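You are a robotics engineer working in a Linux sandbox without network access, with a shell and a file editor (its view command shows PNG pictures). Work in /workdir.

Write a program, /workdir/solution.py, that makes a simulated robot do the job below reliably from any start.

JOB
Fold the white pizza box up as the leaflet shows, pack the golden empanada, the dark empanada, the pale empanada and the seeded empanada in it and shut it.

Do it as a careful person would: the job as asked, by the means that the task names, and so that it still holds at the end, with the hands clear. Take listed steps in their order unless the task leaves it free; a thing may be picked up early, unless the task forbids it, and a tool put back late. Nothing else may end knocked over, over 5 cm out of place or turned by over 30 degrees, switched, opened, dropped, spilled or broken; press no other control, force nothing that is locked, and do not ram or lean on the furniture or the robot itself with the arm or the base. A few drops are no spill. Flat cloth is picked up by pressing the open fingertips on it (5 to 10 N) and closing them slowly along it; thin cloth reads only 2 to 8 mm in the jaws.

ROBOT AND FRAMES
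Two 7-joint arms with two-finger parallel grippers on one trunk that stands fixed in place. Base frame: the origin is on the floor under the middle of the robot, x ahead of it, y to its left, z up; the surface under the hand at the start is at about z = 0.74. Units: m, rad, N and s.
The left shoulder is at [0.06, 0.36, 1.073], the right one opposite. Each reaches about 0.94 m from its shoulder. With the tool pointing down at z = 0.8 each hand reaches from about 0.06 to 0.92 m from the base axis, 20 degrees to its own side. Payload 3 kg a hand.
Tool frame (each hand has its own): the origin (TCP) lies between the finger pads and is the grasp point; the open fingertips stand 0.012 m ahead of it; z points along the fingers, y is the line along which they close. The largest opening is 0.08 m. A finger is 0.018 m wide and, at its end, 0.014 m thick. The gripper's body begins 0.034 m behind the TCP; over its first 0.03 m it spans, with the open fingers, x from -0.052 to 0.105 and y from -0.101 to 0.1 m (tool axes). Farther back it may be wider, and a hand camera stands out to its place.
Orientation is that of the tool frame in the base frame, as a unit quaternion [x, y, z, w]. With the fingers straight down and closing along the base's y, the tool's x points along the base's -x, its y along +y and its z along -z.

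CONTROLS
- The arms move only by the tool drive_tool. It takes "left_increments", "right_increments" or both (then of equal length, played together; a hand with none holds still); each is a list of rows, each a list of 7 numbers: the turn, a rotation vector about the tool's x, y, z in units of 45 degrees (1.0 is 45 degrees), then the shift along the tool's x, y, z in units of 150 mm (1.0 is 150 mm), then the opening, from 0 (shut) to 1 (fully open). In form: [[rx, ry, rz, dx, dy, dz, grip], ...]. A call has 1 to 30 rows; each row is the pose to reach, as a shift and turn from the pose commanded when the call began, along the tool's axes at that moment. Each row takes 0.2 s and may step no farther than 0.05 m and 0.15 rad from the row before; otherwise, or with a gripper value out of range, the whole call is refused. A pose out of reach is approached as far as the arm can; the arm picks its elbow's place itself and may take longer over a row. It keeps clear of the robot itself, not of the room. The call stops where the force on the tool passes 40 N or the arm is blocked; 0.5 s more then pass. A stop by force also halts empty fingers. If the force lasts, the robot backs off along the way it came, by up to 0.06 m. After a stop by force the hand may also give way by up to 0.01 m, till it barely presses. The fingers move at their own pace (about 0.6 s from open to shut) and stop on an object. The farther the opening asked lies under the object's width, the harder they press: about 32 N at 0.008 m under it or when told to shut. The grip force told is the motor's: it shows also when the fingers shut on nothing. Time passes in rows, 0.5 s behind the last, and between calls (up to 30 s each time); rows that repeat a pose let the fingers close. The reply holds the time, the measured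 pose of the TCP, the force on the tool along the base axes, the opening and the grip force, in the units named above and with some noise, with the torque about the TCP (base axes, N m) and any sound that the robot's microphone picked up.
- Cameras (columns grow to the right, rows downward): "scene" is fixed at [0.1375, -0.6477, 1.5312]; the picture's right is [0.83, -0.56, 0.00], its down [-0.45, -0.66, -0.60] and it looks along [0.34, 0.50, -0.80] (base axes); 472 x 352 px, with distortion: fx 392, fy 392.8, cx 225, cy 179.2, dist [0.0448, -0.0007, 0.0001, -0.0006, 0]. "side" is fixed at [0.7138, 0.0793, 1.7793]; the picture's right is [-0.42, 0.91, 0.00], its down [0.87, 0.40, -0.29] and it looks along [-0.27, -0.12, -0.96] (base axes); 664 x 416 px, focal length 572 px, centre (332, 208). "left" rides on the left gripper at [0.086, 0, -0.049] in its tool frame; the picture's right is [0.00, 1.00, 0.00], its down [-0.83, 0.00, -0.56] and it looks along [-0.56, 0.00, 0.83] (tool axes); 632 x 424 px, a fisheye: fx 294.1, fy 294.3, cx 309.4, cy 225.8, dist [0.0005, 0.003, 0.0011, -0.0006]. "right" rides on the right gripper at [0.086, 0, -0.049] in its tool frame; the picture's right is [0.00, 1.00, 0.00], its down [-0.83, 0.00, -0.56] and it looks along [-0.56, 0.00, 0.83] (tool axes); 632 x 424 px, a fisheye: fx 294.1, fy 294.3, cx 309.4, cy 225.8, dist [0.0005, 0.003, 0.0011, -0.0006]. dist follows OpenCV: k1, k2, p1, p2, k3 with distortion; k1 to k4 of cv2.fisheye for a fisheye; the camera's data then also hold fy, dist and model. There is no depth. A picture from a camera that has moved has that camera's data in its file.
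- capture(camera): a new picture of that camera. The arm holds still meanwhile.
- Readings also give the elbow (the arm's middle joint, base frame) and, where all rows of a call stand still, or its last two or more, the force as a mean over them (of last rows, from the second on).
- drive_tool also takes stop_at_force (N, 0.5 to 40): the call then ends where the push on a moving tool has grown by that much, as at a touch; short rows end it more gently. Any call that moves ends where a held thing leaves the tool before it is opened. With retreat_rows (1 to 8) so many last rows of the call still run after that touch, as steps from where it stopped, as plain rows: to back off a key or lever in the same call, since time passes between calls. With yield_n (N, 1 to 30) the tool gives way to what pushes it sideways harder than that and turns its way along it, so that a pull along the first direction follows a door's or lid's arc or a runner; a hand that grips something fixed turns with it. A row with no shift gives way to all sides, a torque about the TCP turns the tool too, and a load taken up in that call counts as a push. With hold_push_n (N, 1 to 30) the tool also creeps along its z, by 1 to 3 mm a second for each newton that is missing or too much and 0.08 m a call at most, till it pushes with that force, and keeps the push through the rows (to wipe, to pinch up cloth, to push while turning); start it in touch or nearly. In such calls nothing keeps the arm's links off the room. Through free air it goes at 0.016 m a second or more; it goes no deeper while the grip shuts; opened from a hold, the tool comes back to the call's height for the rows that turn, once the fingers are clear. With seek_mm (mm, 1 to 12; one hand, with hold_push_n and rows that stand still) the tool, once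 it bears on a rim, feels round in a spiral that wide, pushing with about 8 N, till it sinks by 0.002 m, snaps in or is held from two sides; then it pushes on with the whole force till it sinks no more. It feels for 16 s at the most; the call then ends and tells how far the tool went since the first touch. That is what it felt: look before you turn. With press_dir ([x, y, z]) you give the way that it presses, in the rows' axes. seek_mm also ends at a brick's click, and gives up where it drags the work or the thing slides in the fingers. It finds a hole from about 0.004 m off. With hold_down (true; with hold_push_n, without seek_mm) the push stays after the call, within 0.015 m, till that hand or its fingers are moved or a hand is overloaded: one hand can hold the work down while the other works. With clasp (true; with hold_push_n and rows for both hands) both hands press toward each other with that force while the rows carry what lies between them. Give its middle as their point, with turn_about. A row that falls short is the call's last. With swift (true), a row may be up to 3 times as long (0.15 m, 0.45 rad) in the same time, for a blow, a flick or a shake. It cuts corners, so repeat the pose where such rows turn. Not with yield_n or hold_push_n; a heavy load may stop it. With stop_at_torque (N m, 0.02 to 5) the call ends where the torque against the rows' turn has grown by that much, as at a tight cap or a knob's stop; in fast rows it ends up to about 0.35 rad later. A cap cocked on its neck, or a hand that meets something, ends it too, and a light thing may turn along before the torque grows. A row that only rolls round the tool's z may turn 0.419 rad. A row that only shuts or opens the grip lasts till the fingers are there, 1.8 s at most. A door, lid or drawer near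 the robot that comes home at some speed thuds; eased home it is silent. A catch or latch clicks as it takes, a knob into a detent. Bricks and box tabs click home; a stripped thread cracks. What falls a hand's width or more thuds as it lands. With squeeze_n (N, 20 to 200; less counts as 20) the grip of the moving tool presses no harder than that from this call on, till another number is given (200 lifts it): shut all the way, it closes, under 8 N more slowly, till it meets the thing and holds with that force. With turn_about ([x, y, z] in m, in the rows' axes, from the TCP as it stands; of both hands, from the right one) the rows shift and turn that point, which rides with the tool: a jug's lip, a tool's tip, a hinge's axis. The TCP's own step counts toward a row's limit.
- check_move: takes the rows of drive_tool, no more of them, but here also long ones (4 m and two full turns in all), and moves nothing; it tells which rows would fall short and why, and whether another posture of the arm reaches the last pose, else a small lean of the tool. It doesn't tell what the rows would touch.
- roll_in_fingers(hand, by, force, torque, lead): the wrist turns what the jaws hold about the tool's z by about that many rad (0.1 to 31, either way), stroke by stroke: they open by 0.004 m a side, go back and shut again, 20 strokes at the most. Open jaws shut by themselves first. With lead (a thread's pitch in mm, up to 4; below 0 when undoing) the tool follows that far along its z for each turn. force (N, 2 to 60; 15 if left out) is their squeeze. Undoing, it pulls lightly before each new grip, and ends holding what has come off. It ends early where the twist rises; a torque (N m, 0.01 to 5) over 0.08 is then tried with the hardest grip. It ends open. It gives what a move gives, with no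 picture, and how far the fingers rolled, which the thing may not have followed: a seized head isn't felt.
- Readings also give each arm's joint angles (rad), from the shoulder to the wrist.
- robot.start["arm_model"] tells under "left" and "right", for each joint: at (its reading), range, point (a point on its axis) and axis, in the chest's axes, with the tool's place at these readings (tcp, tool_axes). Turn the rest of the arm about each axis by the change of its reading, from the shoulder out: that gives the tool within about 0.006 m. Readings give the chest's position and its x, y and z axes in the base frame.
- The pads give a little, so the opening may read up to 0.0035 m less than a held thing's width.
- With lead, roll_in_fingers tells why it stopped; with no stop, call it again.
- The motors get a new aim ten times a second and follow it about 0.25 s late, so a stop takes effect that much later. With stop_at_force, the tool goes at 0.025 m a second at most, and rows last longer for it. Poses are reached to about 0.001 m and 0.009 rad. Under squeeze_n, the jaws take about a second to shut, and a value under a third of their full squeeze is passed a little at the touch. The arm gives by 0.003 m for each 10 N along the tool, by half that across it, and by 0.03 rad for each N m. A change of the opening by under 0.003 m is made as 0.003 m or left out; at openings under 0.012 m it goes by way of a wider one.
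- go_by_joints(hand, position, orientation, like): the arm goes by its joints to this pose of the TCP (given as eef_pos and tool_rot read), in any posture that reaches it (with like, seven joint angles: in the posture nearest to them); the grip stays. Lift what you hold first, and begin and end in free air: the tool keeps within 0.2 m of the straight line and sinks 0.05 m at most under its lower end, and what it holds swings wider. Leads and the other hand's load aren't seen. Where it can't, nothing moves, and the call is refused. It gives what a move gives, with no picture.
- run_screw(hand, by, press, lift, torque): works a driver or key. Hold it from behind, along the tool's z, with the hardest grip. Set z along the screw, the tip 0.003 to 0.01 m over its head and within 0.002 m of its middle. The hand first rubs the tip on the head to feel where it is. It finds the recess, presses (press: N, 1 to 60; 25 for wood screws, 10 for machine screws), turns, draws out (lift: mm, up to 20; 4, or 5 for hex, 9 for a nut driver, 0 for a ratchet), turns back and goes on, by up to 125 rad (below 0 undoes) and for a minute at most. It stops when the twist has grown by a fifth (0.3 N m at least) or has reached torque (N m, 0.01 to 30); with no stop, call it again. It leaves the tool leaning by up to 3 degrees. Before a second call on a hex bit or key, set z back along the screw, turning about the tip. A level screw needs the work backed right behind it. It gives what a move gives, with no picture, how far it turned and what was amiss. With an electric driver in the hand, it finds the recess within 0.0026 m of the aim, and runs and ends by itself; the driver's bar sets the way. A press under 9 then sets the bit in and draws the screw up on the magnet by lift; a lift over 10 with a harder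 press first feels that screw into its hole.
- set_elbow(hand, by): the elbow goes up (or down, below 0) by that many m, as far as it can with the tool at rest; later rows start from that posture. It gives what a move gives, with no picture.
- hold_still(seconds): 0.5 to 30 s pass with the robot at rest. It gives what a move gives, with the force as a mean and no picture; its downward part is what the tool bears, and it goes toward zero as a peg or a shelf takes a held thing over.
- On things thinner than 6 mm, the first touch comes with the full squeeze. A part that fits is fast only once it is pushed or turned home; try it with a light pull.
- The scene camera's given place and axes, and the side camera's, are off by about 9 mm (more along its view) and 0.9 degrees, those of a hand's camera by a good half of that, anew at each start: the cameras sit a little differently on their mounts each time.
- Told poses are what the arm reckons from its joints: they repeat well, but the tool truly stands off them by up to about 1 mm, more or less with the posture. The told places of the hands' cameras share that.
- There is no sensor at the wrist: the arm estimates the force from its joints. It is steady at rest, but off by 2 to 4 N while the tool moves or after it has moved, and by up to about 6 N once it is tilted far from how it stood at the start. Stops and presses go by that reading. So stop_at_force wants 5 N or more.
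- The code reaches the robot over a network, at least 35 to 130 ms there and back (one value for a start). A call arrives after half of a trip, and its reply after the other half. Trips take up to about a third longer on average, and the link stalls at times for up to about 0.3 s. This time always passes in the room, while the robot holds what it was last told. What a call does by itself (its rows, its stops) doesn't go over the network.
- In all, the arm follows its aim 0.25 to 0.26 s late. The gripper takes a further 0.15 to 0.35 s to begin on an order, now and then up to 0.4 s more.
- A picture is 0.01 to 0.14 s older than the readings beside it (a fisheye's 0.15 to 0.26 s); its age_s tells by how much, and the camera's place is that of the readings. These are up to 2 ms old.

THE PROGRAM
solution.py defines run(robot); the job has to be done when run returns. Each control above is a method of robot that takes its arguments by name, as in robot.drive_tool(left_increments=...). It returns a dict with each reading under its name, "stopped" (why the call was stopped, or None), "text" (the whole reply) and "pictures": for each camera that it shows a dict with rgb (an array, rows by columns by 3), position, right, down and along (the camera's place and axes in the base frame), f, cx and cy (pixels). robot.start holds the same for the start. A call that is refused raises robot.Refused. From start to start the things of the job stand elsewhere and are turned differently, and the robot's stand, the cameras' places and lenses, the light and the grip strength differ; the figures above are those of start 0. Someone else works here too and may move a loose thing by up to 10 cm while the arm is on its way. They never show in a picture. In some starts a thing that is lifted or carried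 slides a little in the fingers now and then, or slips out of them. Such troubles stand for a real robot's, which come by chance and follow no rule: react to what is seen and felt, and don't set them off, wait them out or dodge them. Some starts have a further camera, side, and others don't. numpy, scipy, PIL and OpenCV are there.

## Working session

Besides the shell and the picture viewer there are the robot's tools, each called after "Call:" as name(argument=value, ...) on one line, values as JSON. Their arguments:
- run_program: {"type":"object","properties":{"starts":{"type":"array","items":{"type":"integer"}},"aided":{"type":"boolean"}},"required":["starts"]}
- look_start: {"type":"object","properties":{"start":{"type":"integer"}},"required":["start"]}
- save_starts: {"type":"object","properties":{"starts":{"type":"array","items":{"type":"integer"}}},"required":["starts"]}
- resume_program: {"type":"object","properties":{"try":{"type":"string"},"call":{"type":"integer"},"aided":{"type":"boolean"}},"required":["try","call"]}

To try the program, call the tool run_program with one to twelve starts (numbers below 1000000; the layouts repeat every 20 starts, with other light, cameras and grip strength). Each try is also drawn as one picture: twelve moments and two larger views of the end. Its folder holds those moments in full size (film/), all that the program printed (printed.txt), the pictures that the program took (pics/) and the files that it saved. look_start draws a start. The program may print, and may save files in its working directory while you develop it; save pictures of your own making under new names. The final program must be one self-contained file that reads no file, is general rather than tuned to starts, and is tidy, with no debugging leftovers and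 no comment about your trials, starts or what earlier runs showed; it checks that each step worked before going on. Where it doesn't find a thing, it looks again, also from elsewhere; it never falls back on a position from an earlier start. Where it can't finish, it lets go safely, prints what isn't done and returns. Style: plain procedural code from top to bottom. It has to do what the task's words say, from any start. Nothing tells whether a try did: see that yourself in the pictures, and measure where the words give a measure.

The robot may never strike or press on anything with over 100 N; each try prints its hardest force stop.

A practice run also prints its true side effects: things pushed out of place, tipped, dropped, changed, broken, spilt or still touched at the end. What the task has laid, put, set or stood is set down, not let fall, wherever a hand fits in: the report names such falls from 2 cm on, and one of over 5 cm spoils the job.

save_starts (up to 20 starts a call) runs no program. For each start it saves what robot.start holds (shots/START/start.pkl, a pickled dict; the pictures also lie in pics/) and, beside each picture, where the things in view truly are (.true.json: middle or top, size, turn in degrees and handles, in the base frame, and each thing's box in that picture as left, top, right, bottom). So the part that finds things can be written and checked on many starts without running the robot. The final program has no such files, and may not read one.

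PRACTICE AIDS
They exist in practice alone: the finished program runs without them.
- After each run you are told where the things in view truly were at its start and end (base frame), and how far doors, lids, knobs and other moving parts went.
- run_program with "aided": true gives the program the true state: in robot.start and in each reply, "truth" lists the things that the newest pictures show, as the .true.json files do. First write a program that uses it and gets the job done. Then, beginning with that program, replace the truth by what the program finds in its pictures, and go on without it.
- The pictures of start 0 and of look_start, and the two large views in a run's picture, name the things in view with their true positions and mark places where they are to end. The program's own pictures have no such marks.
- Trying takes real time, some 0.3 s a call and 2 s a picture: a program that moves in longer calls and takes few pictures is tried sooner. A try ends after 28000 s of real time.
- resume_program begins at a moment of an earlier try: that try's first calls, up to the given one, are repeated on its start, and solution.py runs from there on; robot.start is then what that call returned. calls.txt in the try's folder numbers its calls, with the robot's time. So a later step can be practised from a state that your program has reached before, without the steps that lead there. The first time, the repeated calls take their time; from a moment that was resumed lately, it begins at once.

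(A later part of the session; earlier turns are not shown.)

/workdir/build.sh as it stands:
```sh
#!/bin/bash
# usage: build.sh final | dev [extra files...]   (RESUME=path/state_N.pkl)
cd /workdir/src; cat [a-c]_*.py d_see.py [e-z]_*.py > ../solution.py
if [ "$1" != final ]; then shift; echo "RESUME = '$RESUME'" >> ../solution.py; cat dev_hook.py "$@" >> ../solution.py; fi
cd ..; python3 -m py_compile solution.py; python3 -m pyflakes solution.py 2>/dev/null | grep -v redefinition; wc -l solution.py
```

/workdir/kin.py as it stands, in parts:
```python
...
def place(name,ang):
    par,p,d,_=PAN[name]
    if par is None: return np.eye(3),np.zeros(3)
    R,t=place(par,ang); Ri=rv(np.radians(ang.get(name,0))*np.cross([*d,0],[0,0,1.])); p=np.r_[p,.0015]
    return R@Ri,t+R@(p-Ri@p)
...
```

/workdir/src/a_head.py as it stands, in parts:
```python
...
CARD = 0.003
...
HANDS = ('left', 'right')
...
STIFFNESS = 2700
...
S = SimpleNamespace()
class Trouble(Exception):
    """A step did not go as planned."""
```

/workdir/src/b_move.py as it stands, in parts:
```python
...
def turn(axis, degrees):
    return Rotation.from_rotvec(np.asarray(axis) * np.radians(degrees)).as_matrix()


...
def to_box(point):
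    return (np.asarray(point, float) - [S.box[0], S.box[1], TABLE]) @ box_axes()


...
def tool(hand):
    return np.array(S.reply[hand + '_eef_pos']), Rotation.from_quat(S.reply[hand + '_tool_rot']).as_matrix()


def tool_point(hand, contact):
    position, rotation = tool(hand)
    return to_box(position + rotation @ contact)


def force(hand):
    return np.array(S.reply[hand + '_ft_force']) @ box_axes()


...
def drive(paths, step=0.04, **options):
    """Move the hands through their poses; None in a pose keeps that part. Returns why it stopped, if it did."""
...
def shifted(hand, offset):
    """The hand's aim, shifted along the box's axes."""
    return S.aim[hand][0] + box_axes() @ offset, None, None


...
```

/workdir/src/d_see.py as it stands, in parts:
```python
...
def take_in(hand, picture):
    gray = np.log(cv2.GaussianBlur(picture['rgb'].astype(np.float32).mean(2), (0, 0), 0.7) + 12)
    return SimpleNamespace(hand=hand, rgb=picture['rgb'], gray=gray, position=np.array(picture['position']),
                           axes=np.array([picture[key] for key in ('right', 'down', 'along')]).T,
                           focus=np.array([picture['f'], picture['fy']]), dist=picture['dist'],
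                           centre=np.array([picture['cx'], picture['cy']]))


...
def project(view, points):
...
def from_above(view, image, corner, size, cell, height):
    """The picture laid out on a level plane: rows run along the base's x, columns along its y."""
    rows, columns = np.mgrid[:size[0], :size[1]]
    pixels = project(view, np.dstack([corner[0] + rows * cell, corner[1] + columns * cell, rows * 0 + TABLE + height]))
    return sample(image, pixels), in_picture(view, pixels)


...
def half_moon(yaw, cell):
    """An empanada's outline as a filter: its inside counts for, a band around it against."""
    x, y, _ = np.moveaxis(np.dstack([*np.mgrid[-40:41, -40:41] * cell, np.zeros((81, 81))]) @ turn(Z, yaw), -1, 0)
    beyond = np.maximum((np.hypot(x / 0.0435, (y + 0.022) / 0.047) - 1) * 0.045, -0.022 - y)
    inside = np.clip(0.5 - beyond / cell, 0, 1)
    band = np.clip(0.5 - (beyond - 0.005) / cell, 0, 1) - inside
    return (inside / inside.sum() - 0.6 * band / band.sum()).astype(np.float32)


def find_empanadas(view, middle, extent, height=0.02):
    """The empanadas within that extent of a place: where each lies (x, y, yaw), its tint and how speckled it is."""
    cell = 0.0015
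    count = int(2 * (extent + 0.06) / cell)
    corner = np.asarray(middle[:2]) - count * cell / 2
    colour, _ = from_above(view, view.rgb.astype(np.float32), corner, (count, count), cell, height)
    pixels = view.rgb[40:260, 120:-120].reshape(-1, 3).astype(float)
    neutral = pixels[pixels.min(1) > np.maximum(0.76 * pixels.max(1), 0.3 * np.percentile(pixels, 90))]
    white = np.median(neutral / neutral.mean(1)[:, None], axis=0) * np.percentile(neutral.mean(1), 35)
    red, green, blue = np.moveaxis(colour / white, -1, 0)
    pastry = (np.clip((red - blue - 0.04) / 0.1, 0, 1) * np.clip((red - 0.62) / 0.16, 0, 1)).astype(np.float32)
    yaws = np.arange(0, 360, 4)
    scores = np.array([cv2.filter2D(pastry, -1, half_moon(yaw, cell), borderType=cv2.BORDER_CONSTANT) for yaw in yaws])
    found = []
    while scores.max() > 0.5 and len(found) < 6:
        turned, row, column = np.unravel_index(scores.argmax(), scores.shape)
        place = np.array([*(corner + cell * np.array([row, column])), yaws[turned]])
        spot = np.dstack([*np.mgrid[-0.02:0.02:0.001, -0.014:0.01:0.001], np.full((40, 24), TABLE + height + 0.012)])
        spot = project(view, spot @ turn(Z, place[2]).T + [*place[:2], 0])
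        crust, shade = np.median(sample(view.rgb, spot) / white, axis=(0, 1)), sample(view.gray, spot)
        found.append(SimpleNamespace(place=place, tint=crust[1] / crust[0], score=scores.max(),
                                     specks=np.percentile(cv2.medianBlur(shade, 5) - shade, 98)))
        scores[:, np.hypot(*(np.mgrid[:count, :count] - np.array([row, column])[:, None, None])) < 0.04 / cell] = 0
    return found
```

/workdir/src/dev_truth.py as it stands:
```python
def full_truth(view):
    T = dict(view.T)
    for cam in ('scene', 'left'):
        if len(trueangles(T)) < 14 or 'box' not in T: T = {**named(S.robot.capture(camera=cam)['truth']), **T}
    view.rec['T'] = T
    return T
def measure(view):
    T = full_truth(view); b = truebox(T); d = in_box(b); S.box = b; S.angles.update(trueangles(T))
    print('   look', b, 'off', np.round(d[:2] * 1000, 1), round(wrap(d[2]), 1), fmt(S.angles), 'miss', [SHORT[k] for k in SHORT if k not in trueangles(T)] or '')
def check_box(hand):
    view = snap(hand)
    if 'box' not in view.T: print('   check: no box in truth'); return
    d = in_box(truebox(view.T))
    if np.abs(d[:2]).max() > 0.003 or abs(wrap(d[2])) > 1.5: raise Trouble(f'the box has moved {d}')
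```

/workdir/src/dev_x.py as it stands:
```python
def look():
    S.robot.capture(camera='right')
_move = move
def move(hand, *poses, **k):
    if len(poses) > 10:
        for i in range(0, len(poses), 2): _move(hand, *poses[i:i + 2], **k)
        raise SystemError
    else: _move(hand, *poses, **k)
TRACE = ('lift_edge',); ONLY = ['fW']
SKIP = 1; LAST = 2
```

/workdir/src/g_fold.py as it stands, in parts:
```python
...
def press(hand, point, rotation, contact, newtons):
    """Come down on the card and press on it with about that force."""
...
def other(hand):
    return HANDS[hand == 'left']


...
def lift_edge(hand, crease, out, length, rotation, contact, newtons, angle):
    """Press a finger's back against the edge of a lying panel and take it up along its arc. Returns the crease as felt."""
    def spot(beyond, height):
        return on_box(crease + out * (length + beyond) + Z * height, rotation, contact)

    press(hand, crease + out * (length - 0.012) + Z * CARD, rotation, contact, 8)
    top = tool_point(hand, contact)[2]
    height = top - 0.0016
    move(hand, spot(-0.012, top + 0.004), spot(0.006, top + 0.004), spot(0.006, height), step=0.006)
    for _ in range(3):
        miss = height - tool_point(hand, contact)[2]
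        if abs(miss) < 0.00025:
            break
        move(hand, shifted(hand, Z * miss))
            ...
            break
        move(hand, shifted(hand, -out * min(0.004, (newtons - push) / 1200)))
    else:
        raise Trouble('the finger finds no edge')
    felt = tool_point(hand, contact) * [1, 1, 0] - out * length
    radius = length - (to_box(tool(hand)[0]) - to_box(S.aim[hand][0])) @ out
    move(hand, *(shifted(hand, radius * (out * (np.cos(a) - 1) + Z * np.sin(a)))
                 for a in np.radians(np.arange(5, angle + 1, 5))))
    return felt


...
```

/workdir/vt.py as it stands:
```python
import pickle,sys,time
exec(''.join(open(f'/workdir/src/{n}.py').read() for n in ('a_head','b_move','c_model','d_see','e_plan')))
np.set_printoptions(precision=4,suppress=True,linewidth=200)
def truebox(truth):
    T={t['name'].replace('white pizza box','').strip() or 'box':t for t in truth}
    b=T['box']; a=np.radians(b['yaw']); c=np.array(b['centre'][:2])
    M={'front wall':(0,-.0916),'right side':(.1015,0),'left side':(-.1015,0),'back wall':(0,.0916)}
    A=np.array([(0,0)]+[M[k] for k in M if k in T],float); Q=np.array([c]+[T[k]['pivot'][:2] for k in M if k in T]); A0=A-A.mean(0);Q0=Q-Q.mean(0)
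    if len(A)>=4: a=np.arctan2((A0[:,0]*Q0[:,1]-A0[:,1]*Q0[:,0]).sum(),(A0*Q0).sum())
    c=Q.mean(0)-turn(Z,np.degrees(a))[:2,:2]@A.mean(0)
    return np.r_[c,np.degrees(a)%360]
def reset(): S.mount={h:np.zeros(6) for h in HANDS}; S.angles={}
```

```bash
cd /workdir; python3 - <<'E'
import re
p='src/g_fold.py'; s=open(p).read()
old=s[s.index("    press(hand, crease + out * (length - 0.012) + Z * CARD"):s.index("    return felt")]
new='''    rotation = rotation @ turn(X, 2 * np.sign(contact[1]))
    press(hand, crease + out * (length - 0.012) + Z * CARD, rotation, contact, 8)
    top = tool_point(hand, contact)[2]
    move(hand, spot(-0.012, top + 0.004), spot(0.006, top + 0.004), spot(0.006, top - 0.002), step=0.006)
    for _ in range(3):
        miss = top - 0.002 - tool_point(hand, contact)[2]
        if abs(miss) < 0.0003:
            break
        move(hand, shifted(hand, Z * miss))
    free = force(hand) @ out
    if drive({hand: [shifted(hand, -out * 0.012)], other(hand): [shifted(other(hand), out * 0.003)]}, step=0.004):
        raise Trouble('the finger is stopped short of the edge')
    for _ in range(4):
        push = force(hand) @ out - free
        if push > newtons - 1.5:
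            break
        move(hand, shifted(hand, -out * min(0.004, (newtons - push) / 1200)))
    else:
        raise Trouble('the finger finds no edge')
    felt = tool_point(hand, contact) * [1, 1, 0] - out * length
    radius = length - (to_box(tool(hand)[0]) - to_box(S.aim[hand][0])) @ out
    arc = [shifted(hand, radius * (out * (np.cos(a) - 1) + Z * np.sin(a))) for a in np.radians(np.arange(0, angle + 1, 5))]
    move(hand, shifted(hand, Z * (top - CARD - tool_point(hand, contact)[2] - 0.7 * push / STIFFNESS)), step=0.003)
    move(hand, *arc)
'''
s=s.replace(old,new).replace('''"""Press a finger's back against the edge of a lying panel and take it up along its arc. Returns the crease as felt."""''','''"""Press a finger's back against the edge of a lying panel, slide it down to the table, and take the edge up
    along its arc. Returns the crease as felt."""''')
open(p,'w').write(s)
E
RESUME=/workdir/runs/056_start1/state_115.pkl ./build.sh dev dev_truth.py dev_x.py
```

```text
1249 solution.py
```

Call:
resume_program(try="056_start1", call=115, aided=true)

```text
start 1: the program ran to its end; ended at 240 s after 23 calls; force stops 0; side effects: empanada box is still touched; empanada box left side is still touched; picture: runs/063_start1/film.png
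truly, at the start (base frame, m): white pizza box middle [0.455, -0.273, 0.741], turned 171.0 degrees; golden empanada middle [0.431, 0.119, 0.767], turned 117.0 degrees; white pizza box inside top [0.455, -0.275, 0.743], turned 171.0 degrees; dark empanada middle [0.499, 0.161, 0.767], turned 124.0 degrees; pale empanada middle [0.37, 0.224, 0.767], turned 126.0 degrees; seeded empanada middle [0.439, 0.263, 0.767], turned 119.0 degrees; white pizza box left side middle [0.581, -0.292, 0.741], turned to 0.0 degrees (shut 90.0, open 0.0); white pizza box left front ear middle [0.598, -0.176, 0.741], turned to -0.0 degrees (shut 90.0, open 0.0); leaflet middle [0.791, -0.179, 0.873], turned -92.0 degrees; white pizza box left back ear middle [0.563, -0.408, 0.741], turned to 0.0 degrees (shut 90.0, open 0.0); white pizza box front wall middle [0.473, -0.157, 0.741], turned to -0.0 degrees (shut 90.0, open 0.0); white pizza box wall top middle [0.477, -0.129, 0.741], turned to -0.0 degrees (shut 90.0, open 0.0); white pizza box inner wall middle [0.481, -0.101, 0.741], turned to -0.0 degrees (shut 90.0, open 0.0); white pizza box back wall middle [0.438, -0.389, 0.741], turned to -0.0 degrees (shut 90.0, open 0.0); serving board middle [0.438, 0.192, 0.747], turned 31.0 degrees; white pizza box right side middle [0.33, -0.254, 0.741], turned to 0.0 degrees (shut 90.0, open 0.0)
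truly, at the end (base frame, m): white pizza box middle [0.45, -0.2, 0.741], turned 150.0 degrees; golden empanada middle [0.431, 0.119, 0.767], turned 117.0 degrees; white pizza box inside top [0.45, -0.202, 0.743], turned 150.0 degrees; dark empanada middle [0.499, 0.161, 0.767], turned 124.0 degrees; pale empanada middle [0.37, 0.224, 0.767], turned 126.0 degrees; seeded empanada middle [0.439, 0.263, 0.767], turned 119.0 degrees; white pizza box left side middle [0.548, -0.257, 0.765], turned to 64.3 degrees (shut 90.0, open 0.0); white pizza box right side middle [0.361, -0.149, 0.767], turned to 86.9 degrees (shut 90.0, open 0.0); white pizza box back wall middle [0.392, -0.302, 0.741], turned to 0.0 degrees (shut 90.0, open 0.0); white pizza box front wall middle [0.509, -0.099, 0.742], turned to 0.0 degrees (shut 90.0, open 0.0); white pizza box left back ear middle [0.489, -0.358, 0.764], turned to 0.1 degrees (shut 90.0, open 0.0); white pizza box left front ear middle [0.607, -0.155, 0.765], turned to 0.0 degrees (shut 90.0, open 0.0); white pizza box right back ear middle [0.297, -0.245, 0.767], turned to -14.5 degrees (shut 90.0, open 0.0); white pizza box right front ear middle [0.414, -0.044, 0.767], turned to -14.5 degrees (shut 90.0, open 0.0); white pizza box wall top middle [0.524, -0.074, 0.742], turned to 0.0 degrees (shut 90.0, open 0.0); white pizza box inner wall middle [0.538, -0.049, 0.742], turned to -0.0 degrees (shut 90.0, open 0.0)
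truly, parts that move: white pizza box left side turns from 90 (shut) to 0 (open) degrees: 0 at the start, 0 to 64.3 on the way, 64.3 at the end; white pizza box left front ear turns from 90 (shut) to 0 (open) degrees: -0 at the start, -0 to -0 on the way, 0 at the end; white pizza box left back ear turns from 90 (shut) to 0 (open) degrees: 0 at the start, 0 to 0.1 on the way, 0.1 at the end; white pizza box front wall turns from 90 (shut) to 0 (open) degrees: -0 at the start, -0 to -0 on the way, 0 at the end; white pizza box wall top turns from 90 (shut) to 0 (open) degrees: -0 at the start, -0 to -0 on the way, 0 at the end; white pizza box inner wall turns from 90 (shut) to 0 (open) degrees: -0 at the start, -0 to -0 on the way, -0 at the end; white pizza box back wall turns from 90 (shut) to 0 (open) degrees: -0 at the start, -0.1 to -0 on the way, 0 at the end; white pizza box right side turns from 90 (shut) to 0 (open) degrees: 0 at the start, 0 to 86.9 on the way, 86.9 at the end
[116] fold_up far wall 155.752
  125  b[-1  1]-0 L[28.4 0.3 5.8]f[5 -3 27]w0 R[-154.2 0.5 9. ]f[1 0 -1]w0
  126  b[-1  1]-0 L[28.4 0.3 5.8]f[5 -3 27]w0 R[-153.9 0.5 3.4]f[2 2 5]w0
  127  b[-1  1]-0 L[28.4 0.3 5.8]f[5 -4 27]w0 R[-154.  0.4 3.4]f[2 1 5]w0
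  128  b[-1  1]-0 L[28.4 0.3 5.8]f[5 -3 27]w0 R[-154.  0.4 3.3]f[3 2 7]w0
  129  b[-1  1]-0 L[28.4 0.4 5.8]f[5 -4 27]w0 R[-171.4 0.9 1.3]f[1 0 1]w0
  130 fW2 b[-1  1]-0 L[28.4 0.4 5.7]f[14 -5 29]w0 R[-165.7 0.5 4.3]f[-13 -1 0]w0
  131  b[-1  1]-0 L[28.4 0.4 5.7]f[14 -5 29]w0 R[-166.1 0.4 1.9]f[-12 3 11]w0
  132 fW7 b[-1  1]-0 L[28.4 0.4 5.7]f[14 -5 29]w0 R[-165.4 0.4 7.5]f[-14 -1 -1]w0
  133 fW15 b[-1  1]-0 L[28.4 0.6 5.7]f[14 -4 29]w0 R[-163.5 0.5 14.9]f[-11 -2 -2]w0
  134 fW25 b[-1  1]-0 L[28.4 0.6 5.7]f[14 -4 29]w0 R[-160.9 0.4 22.9]f[-12 0 1]w0
  135 fW35 b[-1  1]-0 L[28.3 0.8 5.8]f[14 -4 29]w0 R[-156.6 0.8 30.5]f[-12 5 4]w0
  136 fW45 b[-1  1]-0 L[28.3 0.8 5.8]f[14 -4 29]w0 R[-151.3 0.8 37.4]f[-12 4 5]w0
  137 fW54 b[-1  1]-0 L[28.3 0.8 5.8]f[14 -4 29]w0 R[-144.6 0.6 42.8]f[-9 1 5]w0
  138 fW64 b[-1  1]-0 L[28.3 0.8 5.8]f[13 -4 28]w0 R[-137.3 0.6 47.2]f[-7 4 6]w0
```

```bash
cd /workdir; sed -i 's|- 0.7 \* push / STIFFNESS))|- push / STIFFNESS))|' src/g_fold.py
python3 - <<'E'
import pickle,numpy as np,cv2
D=pickle.load(open('runs/056_start1/data.pkl','rb'))
for i,d in enumerate(D): print(i,d['call'],d['hand'],d['stack'][-4:],end=' | ')
L=[d for d in D if 'look' in d['stack']]
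print(len(L))
ims=[d['pic']['rgb'][:,60:-60] for d in L]
sel=[ims[k] for k in (2,3,8,10,13,15,17,18,len(ims)-1)]
cv2.imwrite('v/looks.png',np.vstack([np.hstack(sel[r*3:r*3+3]) for r in range(3)])[...,::-1])
E
```

```text
0 4 right ['run', 'survey', 'survey', 'view_from'] | 1 7 right ['run', 'survey', 'survey', 'view_from'] | 2 10 right ['run', 'survey', 'survey', 'view_from'] | 3 13 right ['run', 'survey', 'survey', 'view_from'] | 4 17 left ['run', 'survey', 'survey', 'view_from'] | 5 20 left ['run', 'survey', 'survey', 'view_from'] | 6 23 left ['run', 'survey', 'survey', 'view_from'] | 7 26 left ['run', 'survey', 'survey', 'view_from'] | 8 30 right ['run', 'look', 'look', 'view_from'] | 9 39 right ['g', 'slide', 'take_places', 'check_box'] | 10 49 right ['bring_to', 'look', 'look', 'view_from'] | 11 58 left ['g', 'fold_up', 'take_places', 'check_box'] | 12 73 right ['work', 'look', 'look', 'view_from'] | 13 82 left ['g', 'fold_up', 'take_places', 'check_box'] | 14 98 right ['work', 'look', 'look', 'view_from'] | 15 103 right ['bring_to', 'g', 'slide', 'check_box'] | 16 113 right ['bring_to', 'look', 'look', 'view_from'] | 17 123 right ['g', 'fold_up', 'take_places', 'check_box'] | 18 139 right ['work', 'look', 'look', 'view_from'] | 19 149 right ['g', 'fold_up', 'take_places', 'check_box'] | 20 167 right ['work', 'look', 'look', 'view_from'] | 21 172 right ['bring_to', 'g', 'slide', 'check_box'] | 22 182 right ['bring_to', 'look', 'look', 'view_from'] | 23 191 left ['g', 'fold_ear', 'take_places', 'check_box'] | 24 206 right ['work', 'look', 'look', 'view_from'] | 25 216 right ['g', 'fold_ear', 'take_places', 'check_box'] | 26 228 right ['work', 'look', 'look', 'view_from'] | 27 237 left ['g', 'fold_ear', 'take_places', 'check_box'] | 28 252 right ['work', 'look', 'look',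 'view_from'] | 29 261 right ['g', 'fold_ear', 'take_places', 'check_box'] | 30 273 right ['work', 'look', 'look', 'view_from'] | 31 278 right ['bring_to', 'g', 'slide', 'check_box'] | 32 288 right ['bring_to', 'look', 'look', 'view_from'] | 33 296 left ['g', 'fold_front', 'take_places', 'check_box'] | 34 341 right ['work', 'look', 'look', 'view_from'] | 35 346 right ['bring_to', 'g', 'slide', 'check_box'] | 36 356 right ['bring_to', 'look', 'look', 'view_from'] | 37 364 left ['g', 'fold_up', 'take_places', 'check_box'] | 38 380 right ['work', 'look', 'look', 'view_from'] | 39 390 right ['g', 'fold_up', 'take_places', 'check_box'] | 40 408 right ['work', 'look', 'look', 'view_from'] | 41 413 right ['bring_to', 'g', 'slide', 'check_box'] | 42 423 right ['bring_to', 'look', 'look', 'view_from'] | 43 433 right ['g', 'fold_up', 'take_places', 'check_box'] | 44 450 right ['work', 'look', 'look', 'view_from'] | 45 459 right ['g', 'lift_lid', 'take_places', 'check_box'] | 46 472 right ['work', 'look', 'look', 'view_from'] | 47 482 right ['raise_back', 'get_under_lid', 'take_places', 'check_box'] | 48 493 right ['work', 'look', 'look', 'view_from'] | 49 499 left ['run', 'pack', 'look_into_box', 'view_from'] | 50 505 left ['run', 'pack', 'find_loose', 'view_from'] | 51 508 left ['pack', 'g', 'pick', 'view_from'] | 52 511 left ['run', 'pack', 'g', 'pick'] | 53 537 left ['run', 'pack', 'look_into_box', 'view_from'] | 54 543 left ['run', 'pack', 'find_loose', 'view_from'] | 55 553 left ['run', 'pack', 'look_into_box', 'view_from'] | 56 560 right ['run', 'look', 'look', 'view_from'] | 57 569 right ['shut_lid', 'get_under_lid', 'take_places', 'check_box'] | 58 588 right ['work', 'look', 'look', 'view_from'] | 23
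```

View /workdir/v/looks.png

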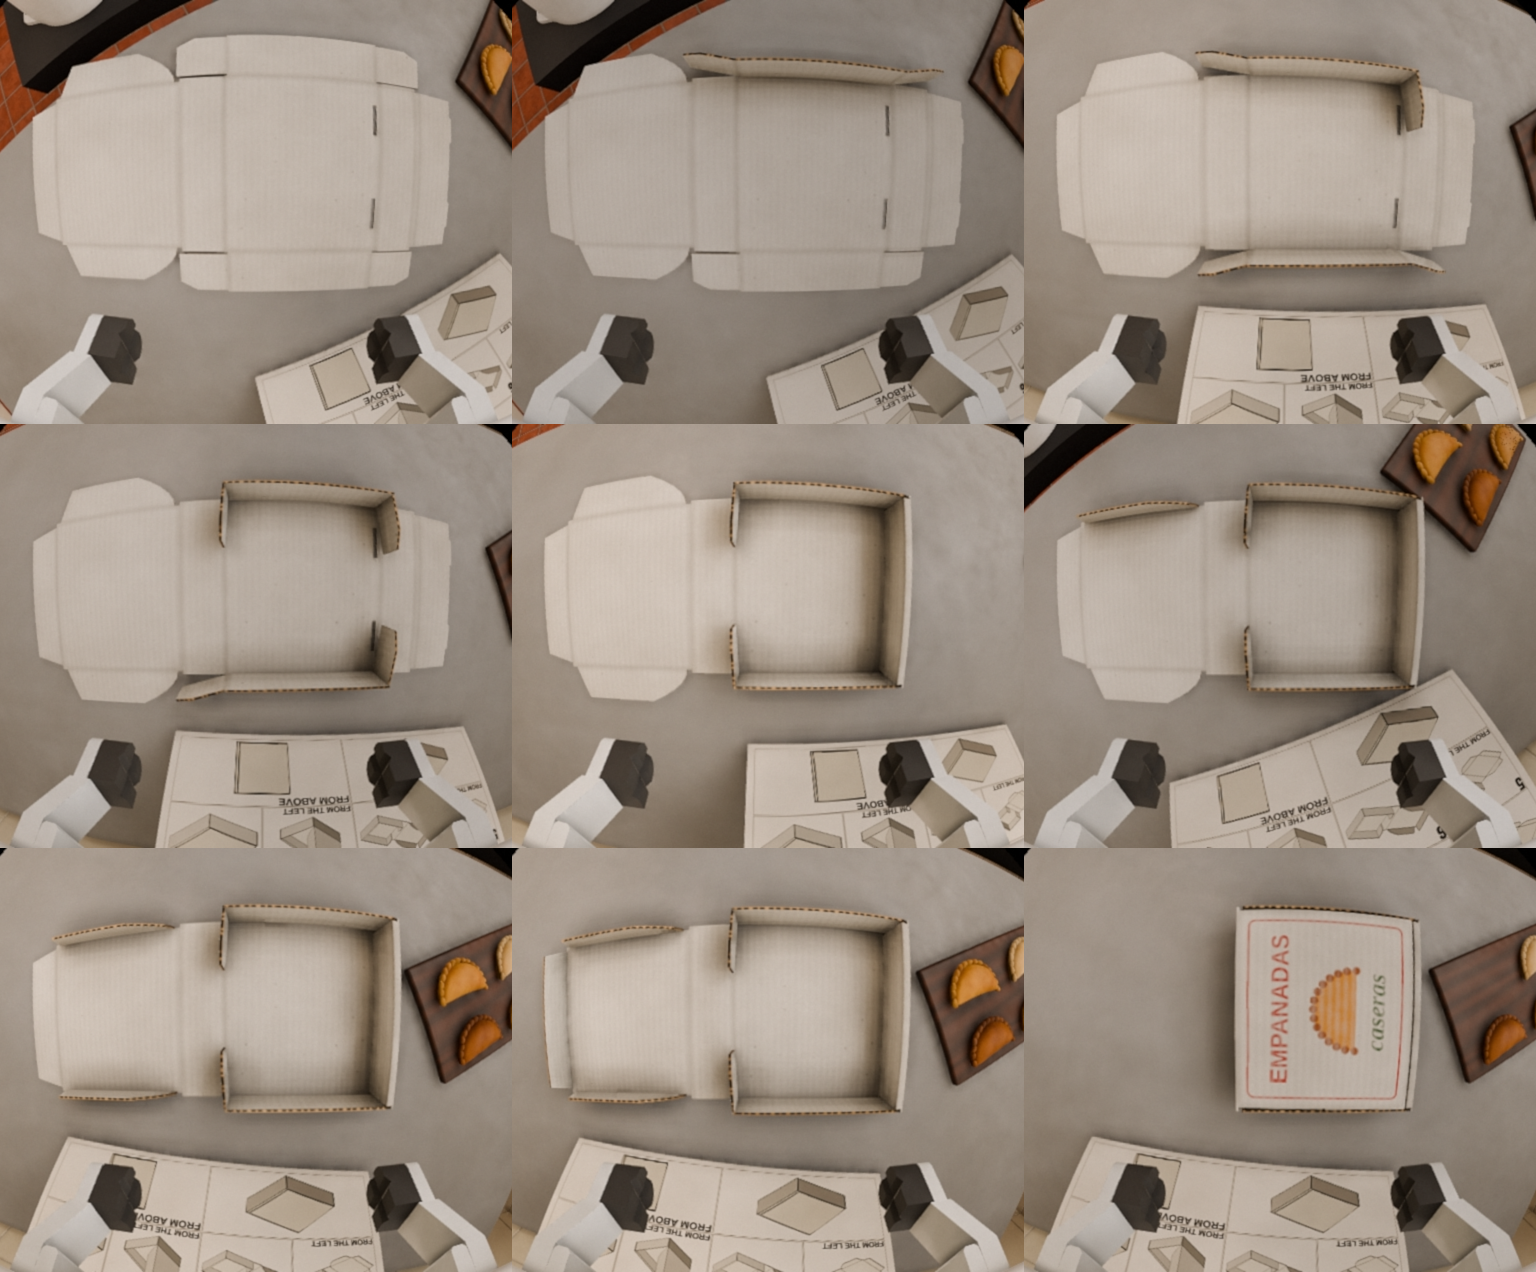

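```bash
cd /workdir; cat > t2.py <<'E'
exec(open('vt.py').read())
D=pickle.load(open('runs/056_start1/data.pkl','rb'))
vars(S).update(pickle.load(open('runs/056_start1/state_495.pkl','rb')))
ims=[]
for i in (49,50,51,52,53,55):
    d=D[i]; v=take_in(d['hand'],d['pic']); im=v.rgb.copy()
    box='look_into_box' in d['stack']
    mid=S.box if box else S.board
    F=find_empanadas(v,mid,0.1 if box else 0.25,0.013 if box else 0.024)
    print(i,[(np.round(f.place,3),round(float(f.score),2),round(f.tint,2),round(float(f.specks),3)) for f in F])
    print('   true',[(k[:4],np.round(t['centre'],3),t['yaw']) for k,t in d['T'].items() if 'empanada' in k])
    for f in F: cv2.circle(im,tuple(int(x) for x in project(v,np.array([*f.place[:2],0.76]))),6,(0,255,0),2)
    ims.append(im[:,60:-60])
cv2.imwrite('v/emp.png',np.vstack([np.hstack(ims[:3]),np.hstack(ims[3:])])[...,::-1])
E
python3 t2.py
```

```text
49 [(array([  0.468,  -0.012, 184.   ]), 0.58, np.float64(0.92), 0.03), (array([  0.523,  -0.009, 184.   ]), 0.55, np.float64(0.93), 0.035)]
   true [('gold', array([0.431, 0.119, 0.767]), 117.0), ('dark', array([0.499, 0.161, 0.767]), 124.0), ('pale', array([0.37 , 0.224, 0.767]), 126.0), ('seed', array([0.439, 0.263, 0.767]), 119.0)]
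50 [(array([  0.43 ,   0.119, 116.   ]), 0.86, np.float64(0.76), 0.013), (array([  0.499,   0.161, 124.   ]), 0.85, np.float64(0.62), 0.023), (array([  0.37 ,   0.224, 124.   ]), 0.83, np.float64(0.92), 0.009), (array([  0.44 ,   0.262, 120.   ]), 0.82, np.float64(0.76), 0.096), (array([ 0.166,  0.028, 12.   ]), 0.74, np.float64(0.54), 0.018), (array([  0.166,   0.35 , 172.   ]), 0.7, np.float64(0.78), 0.051)]
   true [('gold', array([0.431, 0.119, 0.767]), 117.0), ('dark', array([0.499, 0.161, 0.767]), 124.0), ('pale', array([0.37 , 0.224, 0.767]), 126.0), ('seed', array([0.439, 0.263, 0.767]), 119.0)]
51 [(array([  0.431,   0.118, 116.   ]), 0.88, np.float64(0.75), 0.017), (array([  0.502,   0.16 , 124.   ]), 0.78, np.float64(0.6), 0.026), (array([  0.604,  -0.046, 184.   ]), 0.54, np.float64(0.96), 0.075)]
   true [('gold', array([0.431, 0.119, 0.767]), 117.0), ('dark', array([0.499, 0.161, 0.767]), 124.0), ('pale', array([0.37 , 0.224, 0.767]), 126.0), ('seed', array([0.439, 0.263, 0.767]), 119.0)]
52 [(array([  0.433,   0.116, 116.   ]), 0.86, np.float64(0.73), 0.021), (array([  0.377,   0.223, 116.   ]), 0.77, np.float64(0.88), 0.02), (array([  0.236,   0.479, 180.   ]), 0.73, np.float64(0.87), 0.041), (array([  0.448,   0.262, 112.   ]), 0.72, np.float64(0.76), 0.271), (array([  0.356,   0.265, 300.   ]), 0.71, np.float64(0.87), 0.143), (array([  0.503,   0.161, 124.   ]), 0.7, np.float64(0.61), 0.232)]
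   true [('gold', array([0.431, 0.119, 0.767]), 117.0), ('dark', array([0.499, 0.161, 0.767]), 124.0), ('pale', array([0.37 , 0.224, 0.767]), 126.0), ('seed', array([0.439, 0.263, 0.767]), 119.0)]
53 [(array([  0.541,  -0.115, 184.   ]), 0.79, np.float64(0.74), 0.023), (array([  0.468,  -0.012, 184.   ]), 0.6, np.float64(0.92), 0.032), (array([  0.522,  -0.009, 184.   ]), 0.59, np.float64(0.92), 0.035)]
   true [('gold', array([ 0.544, -0.116,  0.756]), -176.0), ('dark', array([0.499, 0.161, 0.767]), 124.0), ('pale', array([0.37 , 0.224, 0.767]), 126.0), ('seed', array([0.439, 0.263, 0.767]), 119.0)]
55 [(array([  0.541,  -0.115, 184.   ]), 0.78, np.float64(0.75), 0.022), (array([  0.451,  -0.013, 184.   ]), 0.57, np.float64(0.92), 0.031), (array([  0.502,  -0.01 , 184.   ]), 0.56, np.float64(0.92), 0.037), (array([  0.543,  -0.007, 184.   ]), 0.55, np.float64(0.91), 0.025)]
   true [('gold', array([ 0.544, -0.116,  0.756]), -176.0), ('dark', array([0.499, 0.161, 0.767]), 124.0), ('pale', array([0.37 , 0.224, 0.767]), 126.0), ('seed', array([0.439, 0.263, 0.767]), 119.0)]
```

View /workdir/v/emp.png

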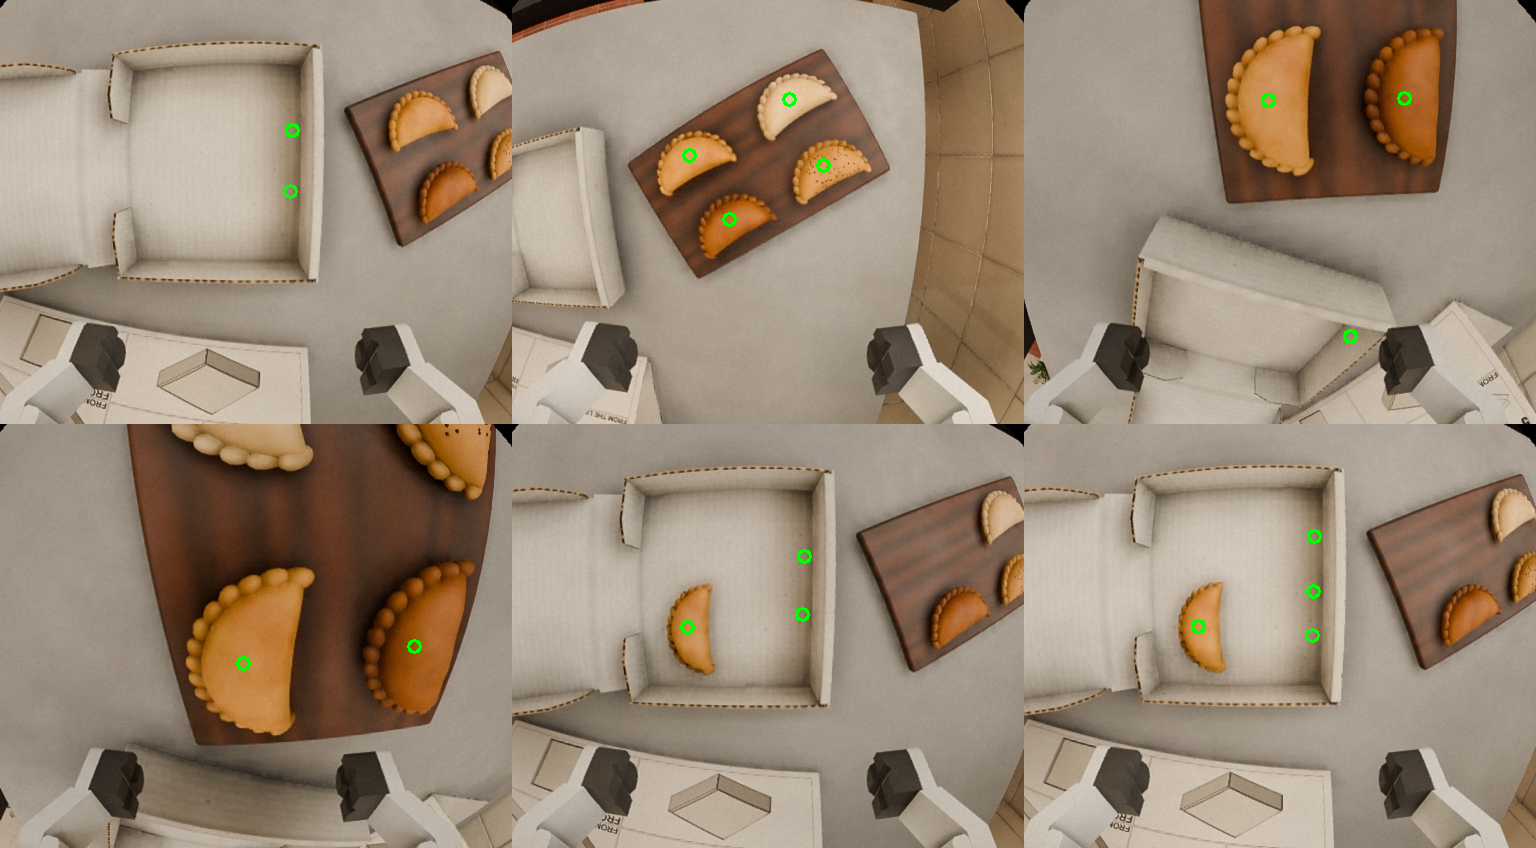

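```bash
cd /workdir; ls runs/*/data.pkl | tr '\n' ' '; sed -i 's/tint=crust\[1\] \/ crust\[0\], score=scores.max(),/tint=crust[1] \/ crust[0], score=scores.max(), crust=crust,/' src/d_see.py; cat > t2.py <<'E'
exec(open('vt.py').read())
import glob
reset()
rows=[]
for r in ['056_start1','056_start18','048_start18']+[f'047_start{k}' for k in (5,6,12,19)]:
    D=pickle.load(open(f'runs/{r}/data.pkl','rb'))
    for i,d in enumerate(D):
        if not (i==4 or 'pack' in d.get('stack',[])): continue
        v=take_in(d['hand'],d['pic']); S.mount=d.get('mount') or {h:np.zeros(6) for h in HANDS}
        T=d.get('T') or {t['name']:t for t in d.get('truth',[])}
        tr={k:np.array(t['centre']) for k,t in T.items() if 'empanada' in k}
        F=find_empanadas(v,(0.48,0.1),0.3,0.022)
        for f in F:
            k=min(tr,key=lambda k:np.linalg.norm(tr[k][:2]-f.place[:2])) if tr else None
            if k is None or np.linalg.norm(tr[k][:2]-f.place[:2])>0.02: k='-'
            rows.append((k[:4],r,i,round(float(f.score),2),np.round(f.crust,2),np.round(f.place[:2],2)))
for r in sorted(rows,key=lambda r:r[0]):
    if r[0] in('-','pale','dark'): print(*r)
E
python3 t2.py
```

```text
runs/047_start12/data.pkl runs/047_start19/data.pkl runs/047_start5/data.pkl runs/047_start6/data.pkl runs/048_start18/data.pkl runs/049_start18/data.pkl runs/052_start18/data.pkl runs/053_start18/data.pkl runs/054_start18/data.pkl runs/055_start18/data.pkl runs/056_start1/data.pkl runs/056_start18/data.pkl runs/059_start18/data.pkl runs/062_start1/data.pkl runs/063_start1/data.pkl - 056_start1 4 0.67 [1.   0.52 0.3 ] [ 0.16 -0.02]
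- 056_start1 4 0.66 [0.94 0.52 0.32] [ 0.2 -0. ]
- 056_start1 49 0.66 [0.78 0.65 0.47] [0.47 0.44]
- 056_start1 49 0.64 [0.74 0.62 0.47] [0.37 0.38]
- 056_start1 50 0.75 [0.92 0.5  0.3 ] [0.16 0.03]
- 056_start1 50 0.72 [0.91 0.5  0.31] [0.2  0.03]
- 056_start1 51 0.54 [1.05 1.01 0.93] [ 0.61 -0.05]
- 056_start1 52 0.74 [1.24 1.08 0.86] [0.26 0.44]
- 056_start1 52 0.7 [1.23 1.07 0.86] [0.35 0.27]
- 056_start1 53 0.66 [0.62 0.52 0.41] [0.37 0.39]
- 056_start1 53 0.62 [0.78 0.66 0.5 ] [0.4  0.42]
- 056_start1 54 0.7 [0.8  0.63 0.45] [0.16 0.35]
- 056_start1 54 0.67 [0.8  0.62 0.44] [0.2  0.35]
- 056_start1 55 0.68 [0.83 0.69 0.52] [0.47 0.44]
- 056_start1 55 0.68 [0.81 0.67 0.49] [0.53 0.44]
- 056_start18 4 0.71 [0.82 0.48 0.32] [0.16 0.02]
- 056_start18 4 0.66 [0.88 0.44 0.24] [ 0.27 -0.24]
- 048_start18 4 0.7 [0.81 0.49 0.35] [0.16 0.02]
- 048_start18 4 0.66 [0.88 0.44 0.24] [ 0.27 -0.24]
- 047_start5 4 0.77 [0.92 0.7  0.47] [0.67 0.29]
- 047_start5 4 0.68 [0.98 0.7  0.36] [0.54 0.44]
- 047_start5 4 0.66 [0.84 0.54 0.34] [0.6 0.2]
- 047_start5 4 0.62 [1.02 0.77 0.51] [0.52 0.3 ]
- 047_start5 4 0.62 [1.02 0.78 0.51] [0.52 0.37]
- 047_start6 4 0.68 [0.95 0.64 0.28] [0.45 0.44]
- 047_start6 4 0.66 [1.02 0.78 0.53] [0.5  0.42]
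- 047_start6 4 0.65 [1.01 0.78 0.54] [0.51 0.2 ]
- 047_start6 4 0.64 [0.92 0.62 0.25] [0.47 0.23]
- 047_start6 4 0.62 [1.02 0.78 0.53] [0.5  0.34]
- 047_start6 4 0.62 [1.02 0.78 0.53] [0.5  0.28]
- 047_start12 4 0.68 [1.07 0.77 0.39] [0.42 0.42]
- 047_start12 4 0.65 [1.07 0.79 0.45] [0.45 0.23]
dark 056_start1 4 0.81 [1.12 0.71 0.34] [0.5  0.15]
dark 056_start1 49 0.7 [1.08 0.7  0.39] [0.5  0.16]
dark 056_start1 50 0.84 [1.08 0.67 0.3 ] [0.5  0.16]
dark 056_start1 51 0.76 [1.1  0.67 0.26] [0.5  0.16]
dark 056_start1 52 0.69 [1.06 0.64 0.23] [0.51 0.16]
dark 056_start1 53 0.71 [1.09 0.71 0.39] [0.5  0.16]
dark 056_start1 54 0.84 [1.09 0.67 0.3 ] [0.5  0.16]
dark 056_start1 55 0.71 [1.06 0.7  0.4 ] [0.5  0.16]
dark 056_start18 4 0.71 [0.98 0.62 0.32] [0.71 0.43]
dark 048_start18 4 0.7 [0.98 0.62 0.33] [0.71 0.43]
dark 047_start12 4 0.66 [0.87 0.55 0.31] [0.41 0.13]
dark 047_start19 4 0.72 [0.91 0.58 0.36] [0.46 0.05]
pale 056_start1 4 0.78 [1.31 1.21 1.09] [0.37 0.21]
pale 056_start1 49 0.68 [1.26 1.15 1.04] [0.37 0.22]
pale 056_start1 50 0.82 [1.29 1.19 1.07] [0.37 0.22]
pale 056_start1 52 0.77 [1.25 1.1  0.89] [0.38 0.22]
pale 056_start1 53 0.68 [1.27 1.17 1.07] [0.37 0.22]
pale 056_start1 54 0.82 [1.29 1.2  1.08] [0.37 0.22]
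pale 056_start1 55 0.7 [1.24 1.14 1.02] [0.37 0.23]
pale 056_start18 4 0.83 [1.2  1.11 1.01] [0.62 0.32]
pale 048_start18 4 0.83 [1.19 1.11 1.01] [0.62 0.32]
pale 047_start12 4 0.79 [1.07 0.95 0.79] [0.56 0.11]
pale 047_start19 4 0.77 [1.12 0.98 0.83] [0.58 0.14]
```

```bash
cd /workdir; ls shots | tr '\n' ' '; ls shots/1 shots/1/pics; python3 - <<'E'
import pickle,numpy as np,cv2
ims=[]
for r in ['056_start18']+[f'047_start{k}' for k in (5,6,12,19)]+['056_start1']:
    D=pickle.load(open(f'runs/{r}/data.pkl','rb')); ims.append(D[4]['pic']['rgb'][:,60:-60])
cv2.imwrite('v/emp.png',np.vstack([np.hstack(ims[:3]),np.hstack(ims[3:])])[...,::-1])
E
```

```text
0 1 10 11 12 13 14 15 16 17 18 19 2 3 4 5 6 7 8 9 shots/1:
pics
start.pkl

shots/1/pics:
000_left.json
000_left.png
000_left.true.json
000_right.json
000_right.png
000_right.true.json
000_scene.json
000_scene.png
000_scene.true.json
000_side.json
000_side.png
000_side.true.json
```

View /workdir/v/emp.png

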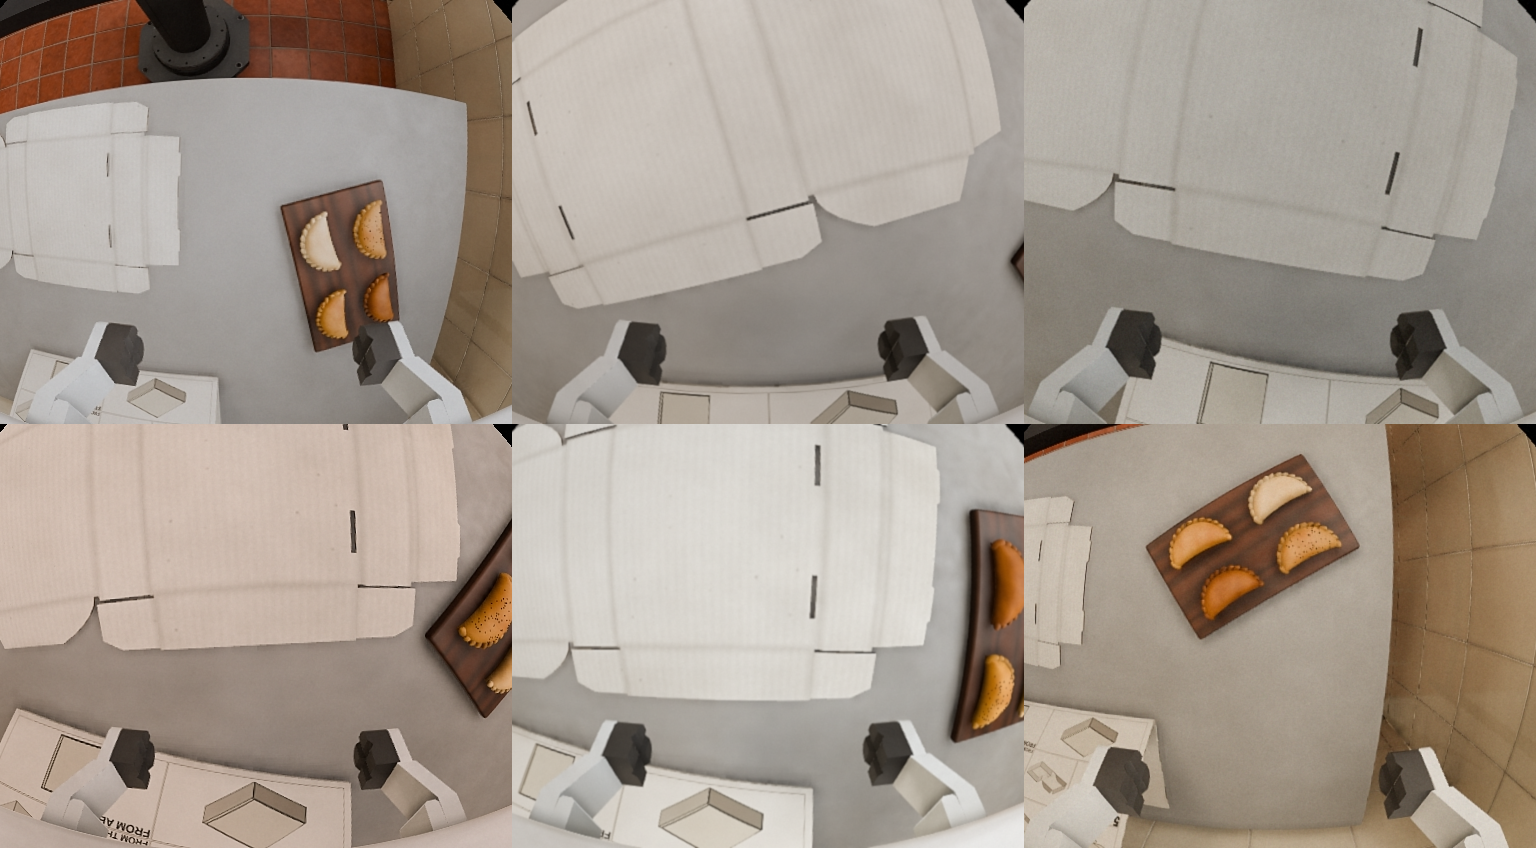

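```bash
cd /workdir; python3 - <<'E'
p='src/d_see.py'; s=open(p).read()
s=s.replace("inside / inside.sum() - 0.6 * band / band.sum()","inside / inside.sum() - band / band.sum()")
s=s.replace("colour, _ = from_above(view, view.rgb.astype(np.float32), corner, (count, count), cell, height)","colour, seen = from_above(view, view.rgb.astype(np.float32), corner, (count, count), cell, height)")
s=s.replace("""    pastry = (np.clip((red - blue - 0.04) / 0.1, 0, 1) * np.clip((red - 0.62) / 0.16, 0, 1)).astype(np.float32)
""","""    pastry = np.clip((red - blue - 0.05) / 0.1, 0, 1) * np.clip((red - 0.62) / 0.16, 0, 1)
    seen[corner[0] + cell * np.arange(count) < S.table_edge] = False
    pastry = np.where(seen, pastry, 0.5).astype(np.float32)
""")
s=s.replace("while scores.max() > 0.5 and","while scores.max() > 0.4 and")
open(p,'w').write(s)
E
sed -i 's/^reset()/reset(); S.table_edge=0.25/' t2.py; sed -i "s/if r\[0\] in('-','pale','dark'): print(\*r)/print(*r[:4],r[5],end=' | ')/" t2.py; python3 t2.py
```

```text
- 056_start1 4 0.5 [0.62 0.44] | - 056_start1 4 0.46 [0.42 0.3 ] | - 056_start1 49 0.45 [0.52 0.38] | - 056_start1 49 0.44 [ 0.47 -0.01] | - 056_start1 50 0.48 [0.36 0.44] | - 056_start1 50 0.43 [0.42 0.3 ] | - 056_start1 53 0.46 [ 0.47 -0.01] | - 056_start1 53 0.46 [0.52 0.38] | - 056_start1 53 0.45 [ 0.52 -0.01] | - 056_start1 54 0.49 [0.35 0.44] | - 056_start1 54 0.43 [0.42 0.3 ] | - 056_start1 55 0.46 [0.61 0.37] | - 056_start1 55 0.46 [ 0.45 -0.02] | - 056_start18 4 0.43 [ 0.36 -0.22] | - 056_start18 4 0.4 [0.36 0.29] | - 048_start18 4 0.43 [ 0.36 -0.22] | - 048_start18 4 0.4 [ 0.36 -0.17] | dark 056_start1 4 0.73 [0.5  0.15] | dark 056_start1 49 0.59 [0.5  0.16] | dark 056_start1 50 0.8 [0.5  0.16] | dark 056_start1 51 0.69 [0.5  0.16] | dark 056_start1 52 0.6 [0.51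 0.16] | dark 056_start1 53 0.59 [0.5  0.16] | dark 056_start1 54 0.8 [0.5  0.16] | dark 056_start1 55 0.6 [0.5  0.16] | dark 047_start19 4 0.72 [0.46 0.05] | gold 056_start1 4 0.65 [0.43 0.1 ] | gold 056_start1 49 0.58 [0.43 0.12] | gold 056_start1 50 0.76 [0.43 0.12] | gold 056_start1 51 0.78 [0.43 0.12] | gold 056_start1 52 0.71 [0.43 0.11] | gold 056_start1 53 0.72 [ 0.54 -0.11] | gold 056_start1 54 0.57 [ 0.53 -0.11] | gold 056_start1 55 0.72 [ 0.54 -0.11] | gold 056_start18 4 0.73 [0.73 0.35] | gold 048_start18 4 0.74 [0.73 0.35] | pale 056_start1 4 0.65 [0.37 0.21] | pale 056_start1 49 0.5 [0.38 0.22] | pale 056_start1 50 0.71 [0.37 0.22] | pale 056_start1 53 0.5 [0.38 0.22] | pale 056_start1 54 0.72 [0.37 0.22] | pale 056_start1 55 0.52 [0.38 0.22] | pale 056_start18 4 0.73 [0.62 0.32] | pale 048_start18 4 0.73 [0.62 0.32] | pale 047_start12 4 0.71 [0.55 0.11] | pale 047_start19 4 0.66 [0.58 0.14] | seed 056_start1 4 0.63 [0.44 0.25] | seed 056_start1 49 0.45 [0.45 0.26] | seed 056_start1 50 0.69 [0.44 0.26] | seed 056_start1 54 0.68 [0.44 0.26] | seed 056_start1 55 0.49 [0.44 0.27] | seed 056_start18 4 0.71 [0.6 0.4] | seed 048_start18 4 0.71 [0.6 0.4] | seed 047_start12 4 0.76 [0.5  0.05] | seed 047_start19 4 0.72 [0.58 0.06] | 
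```

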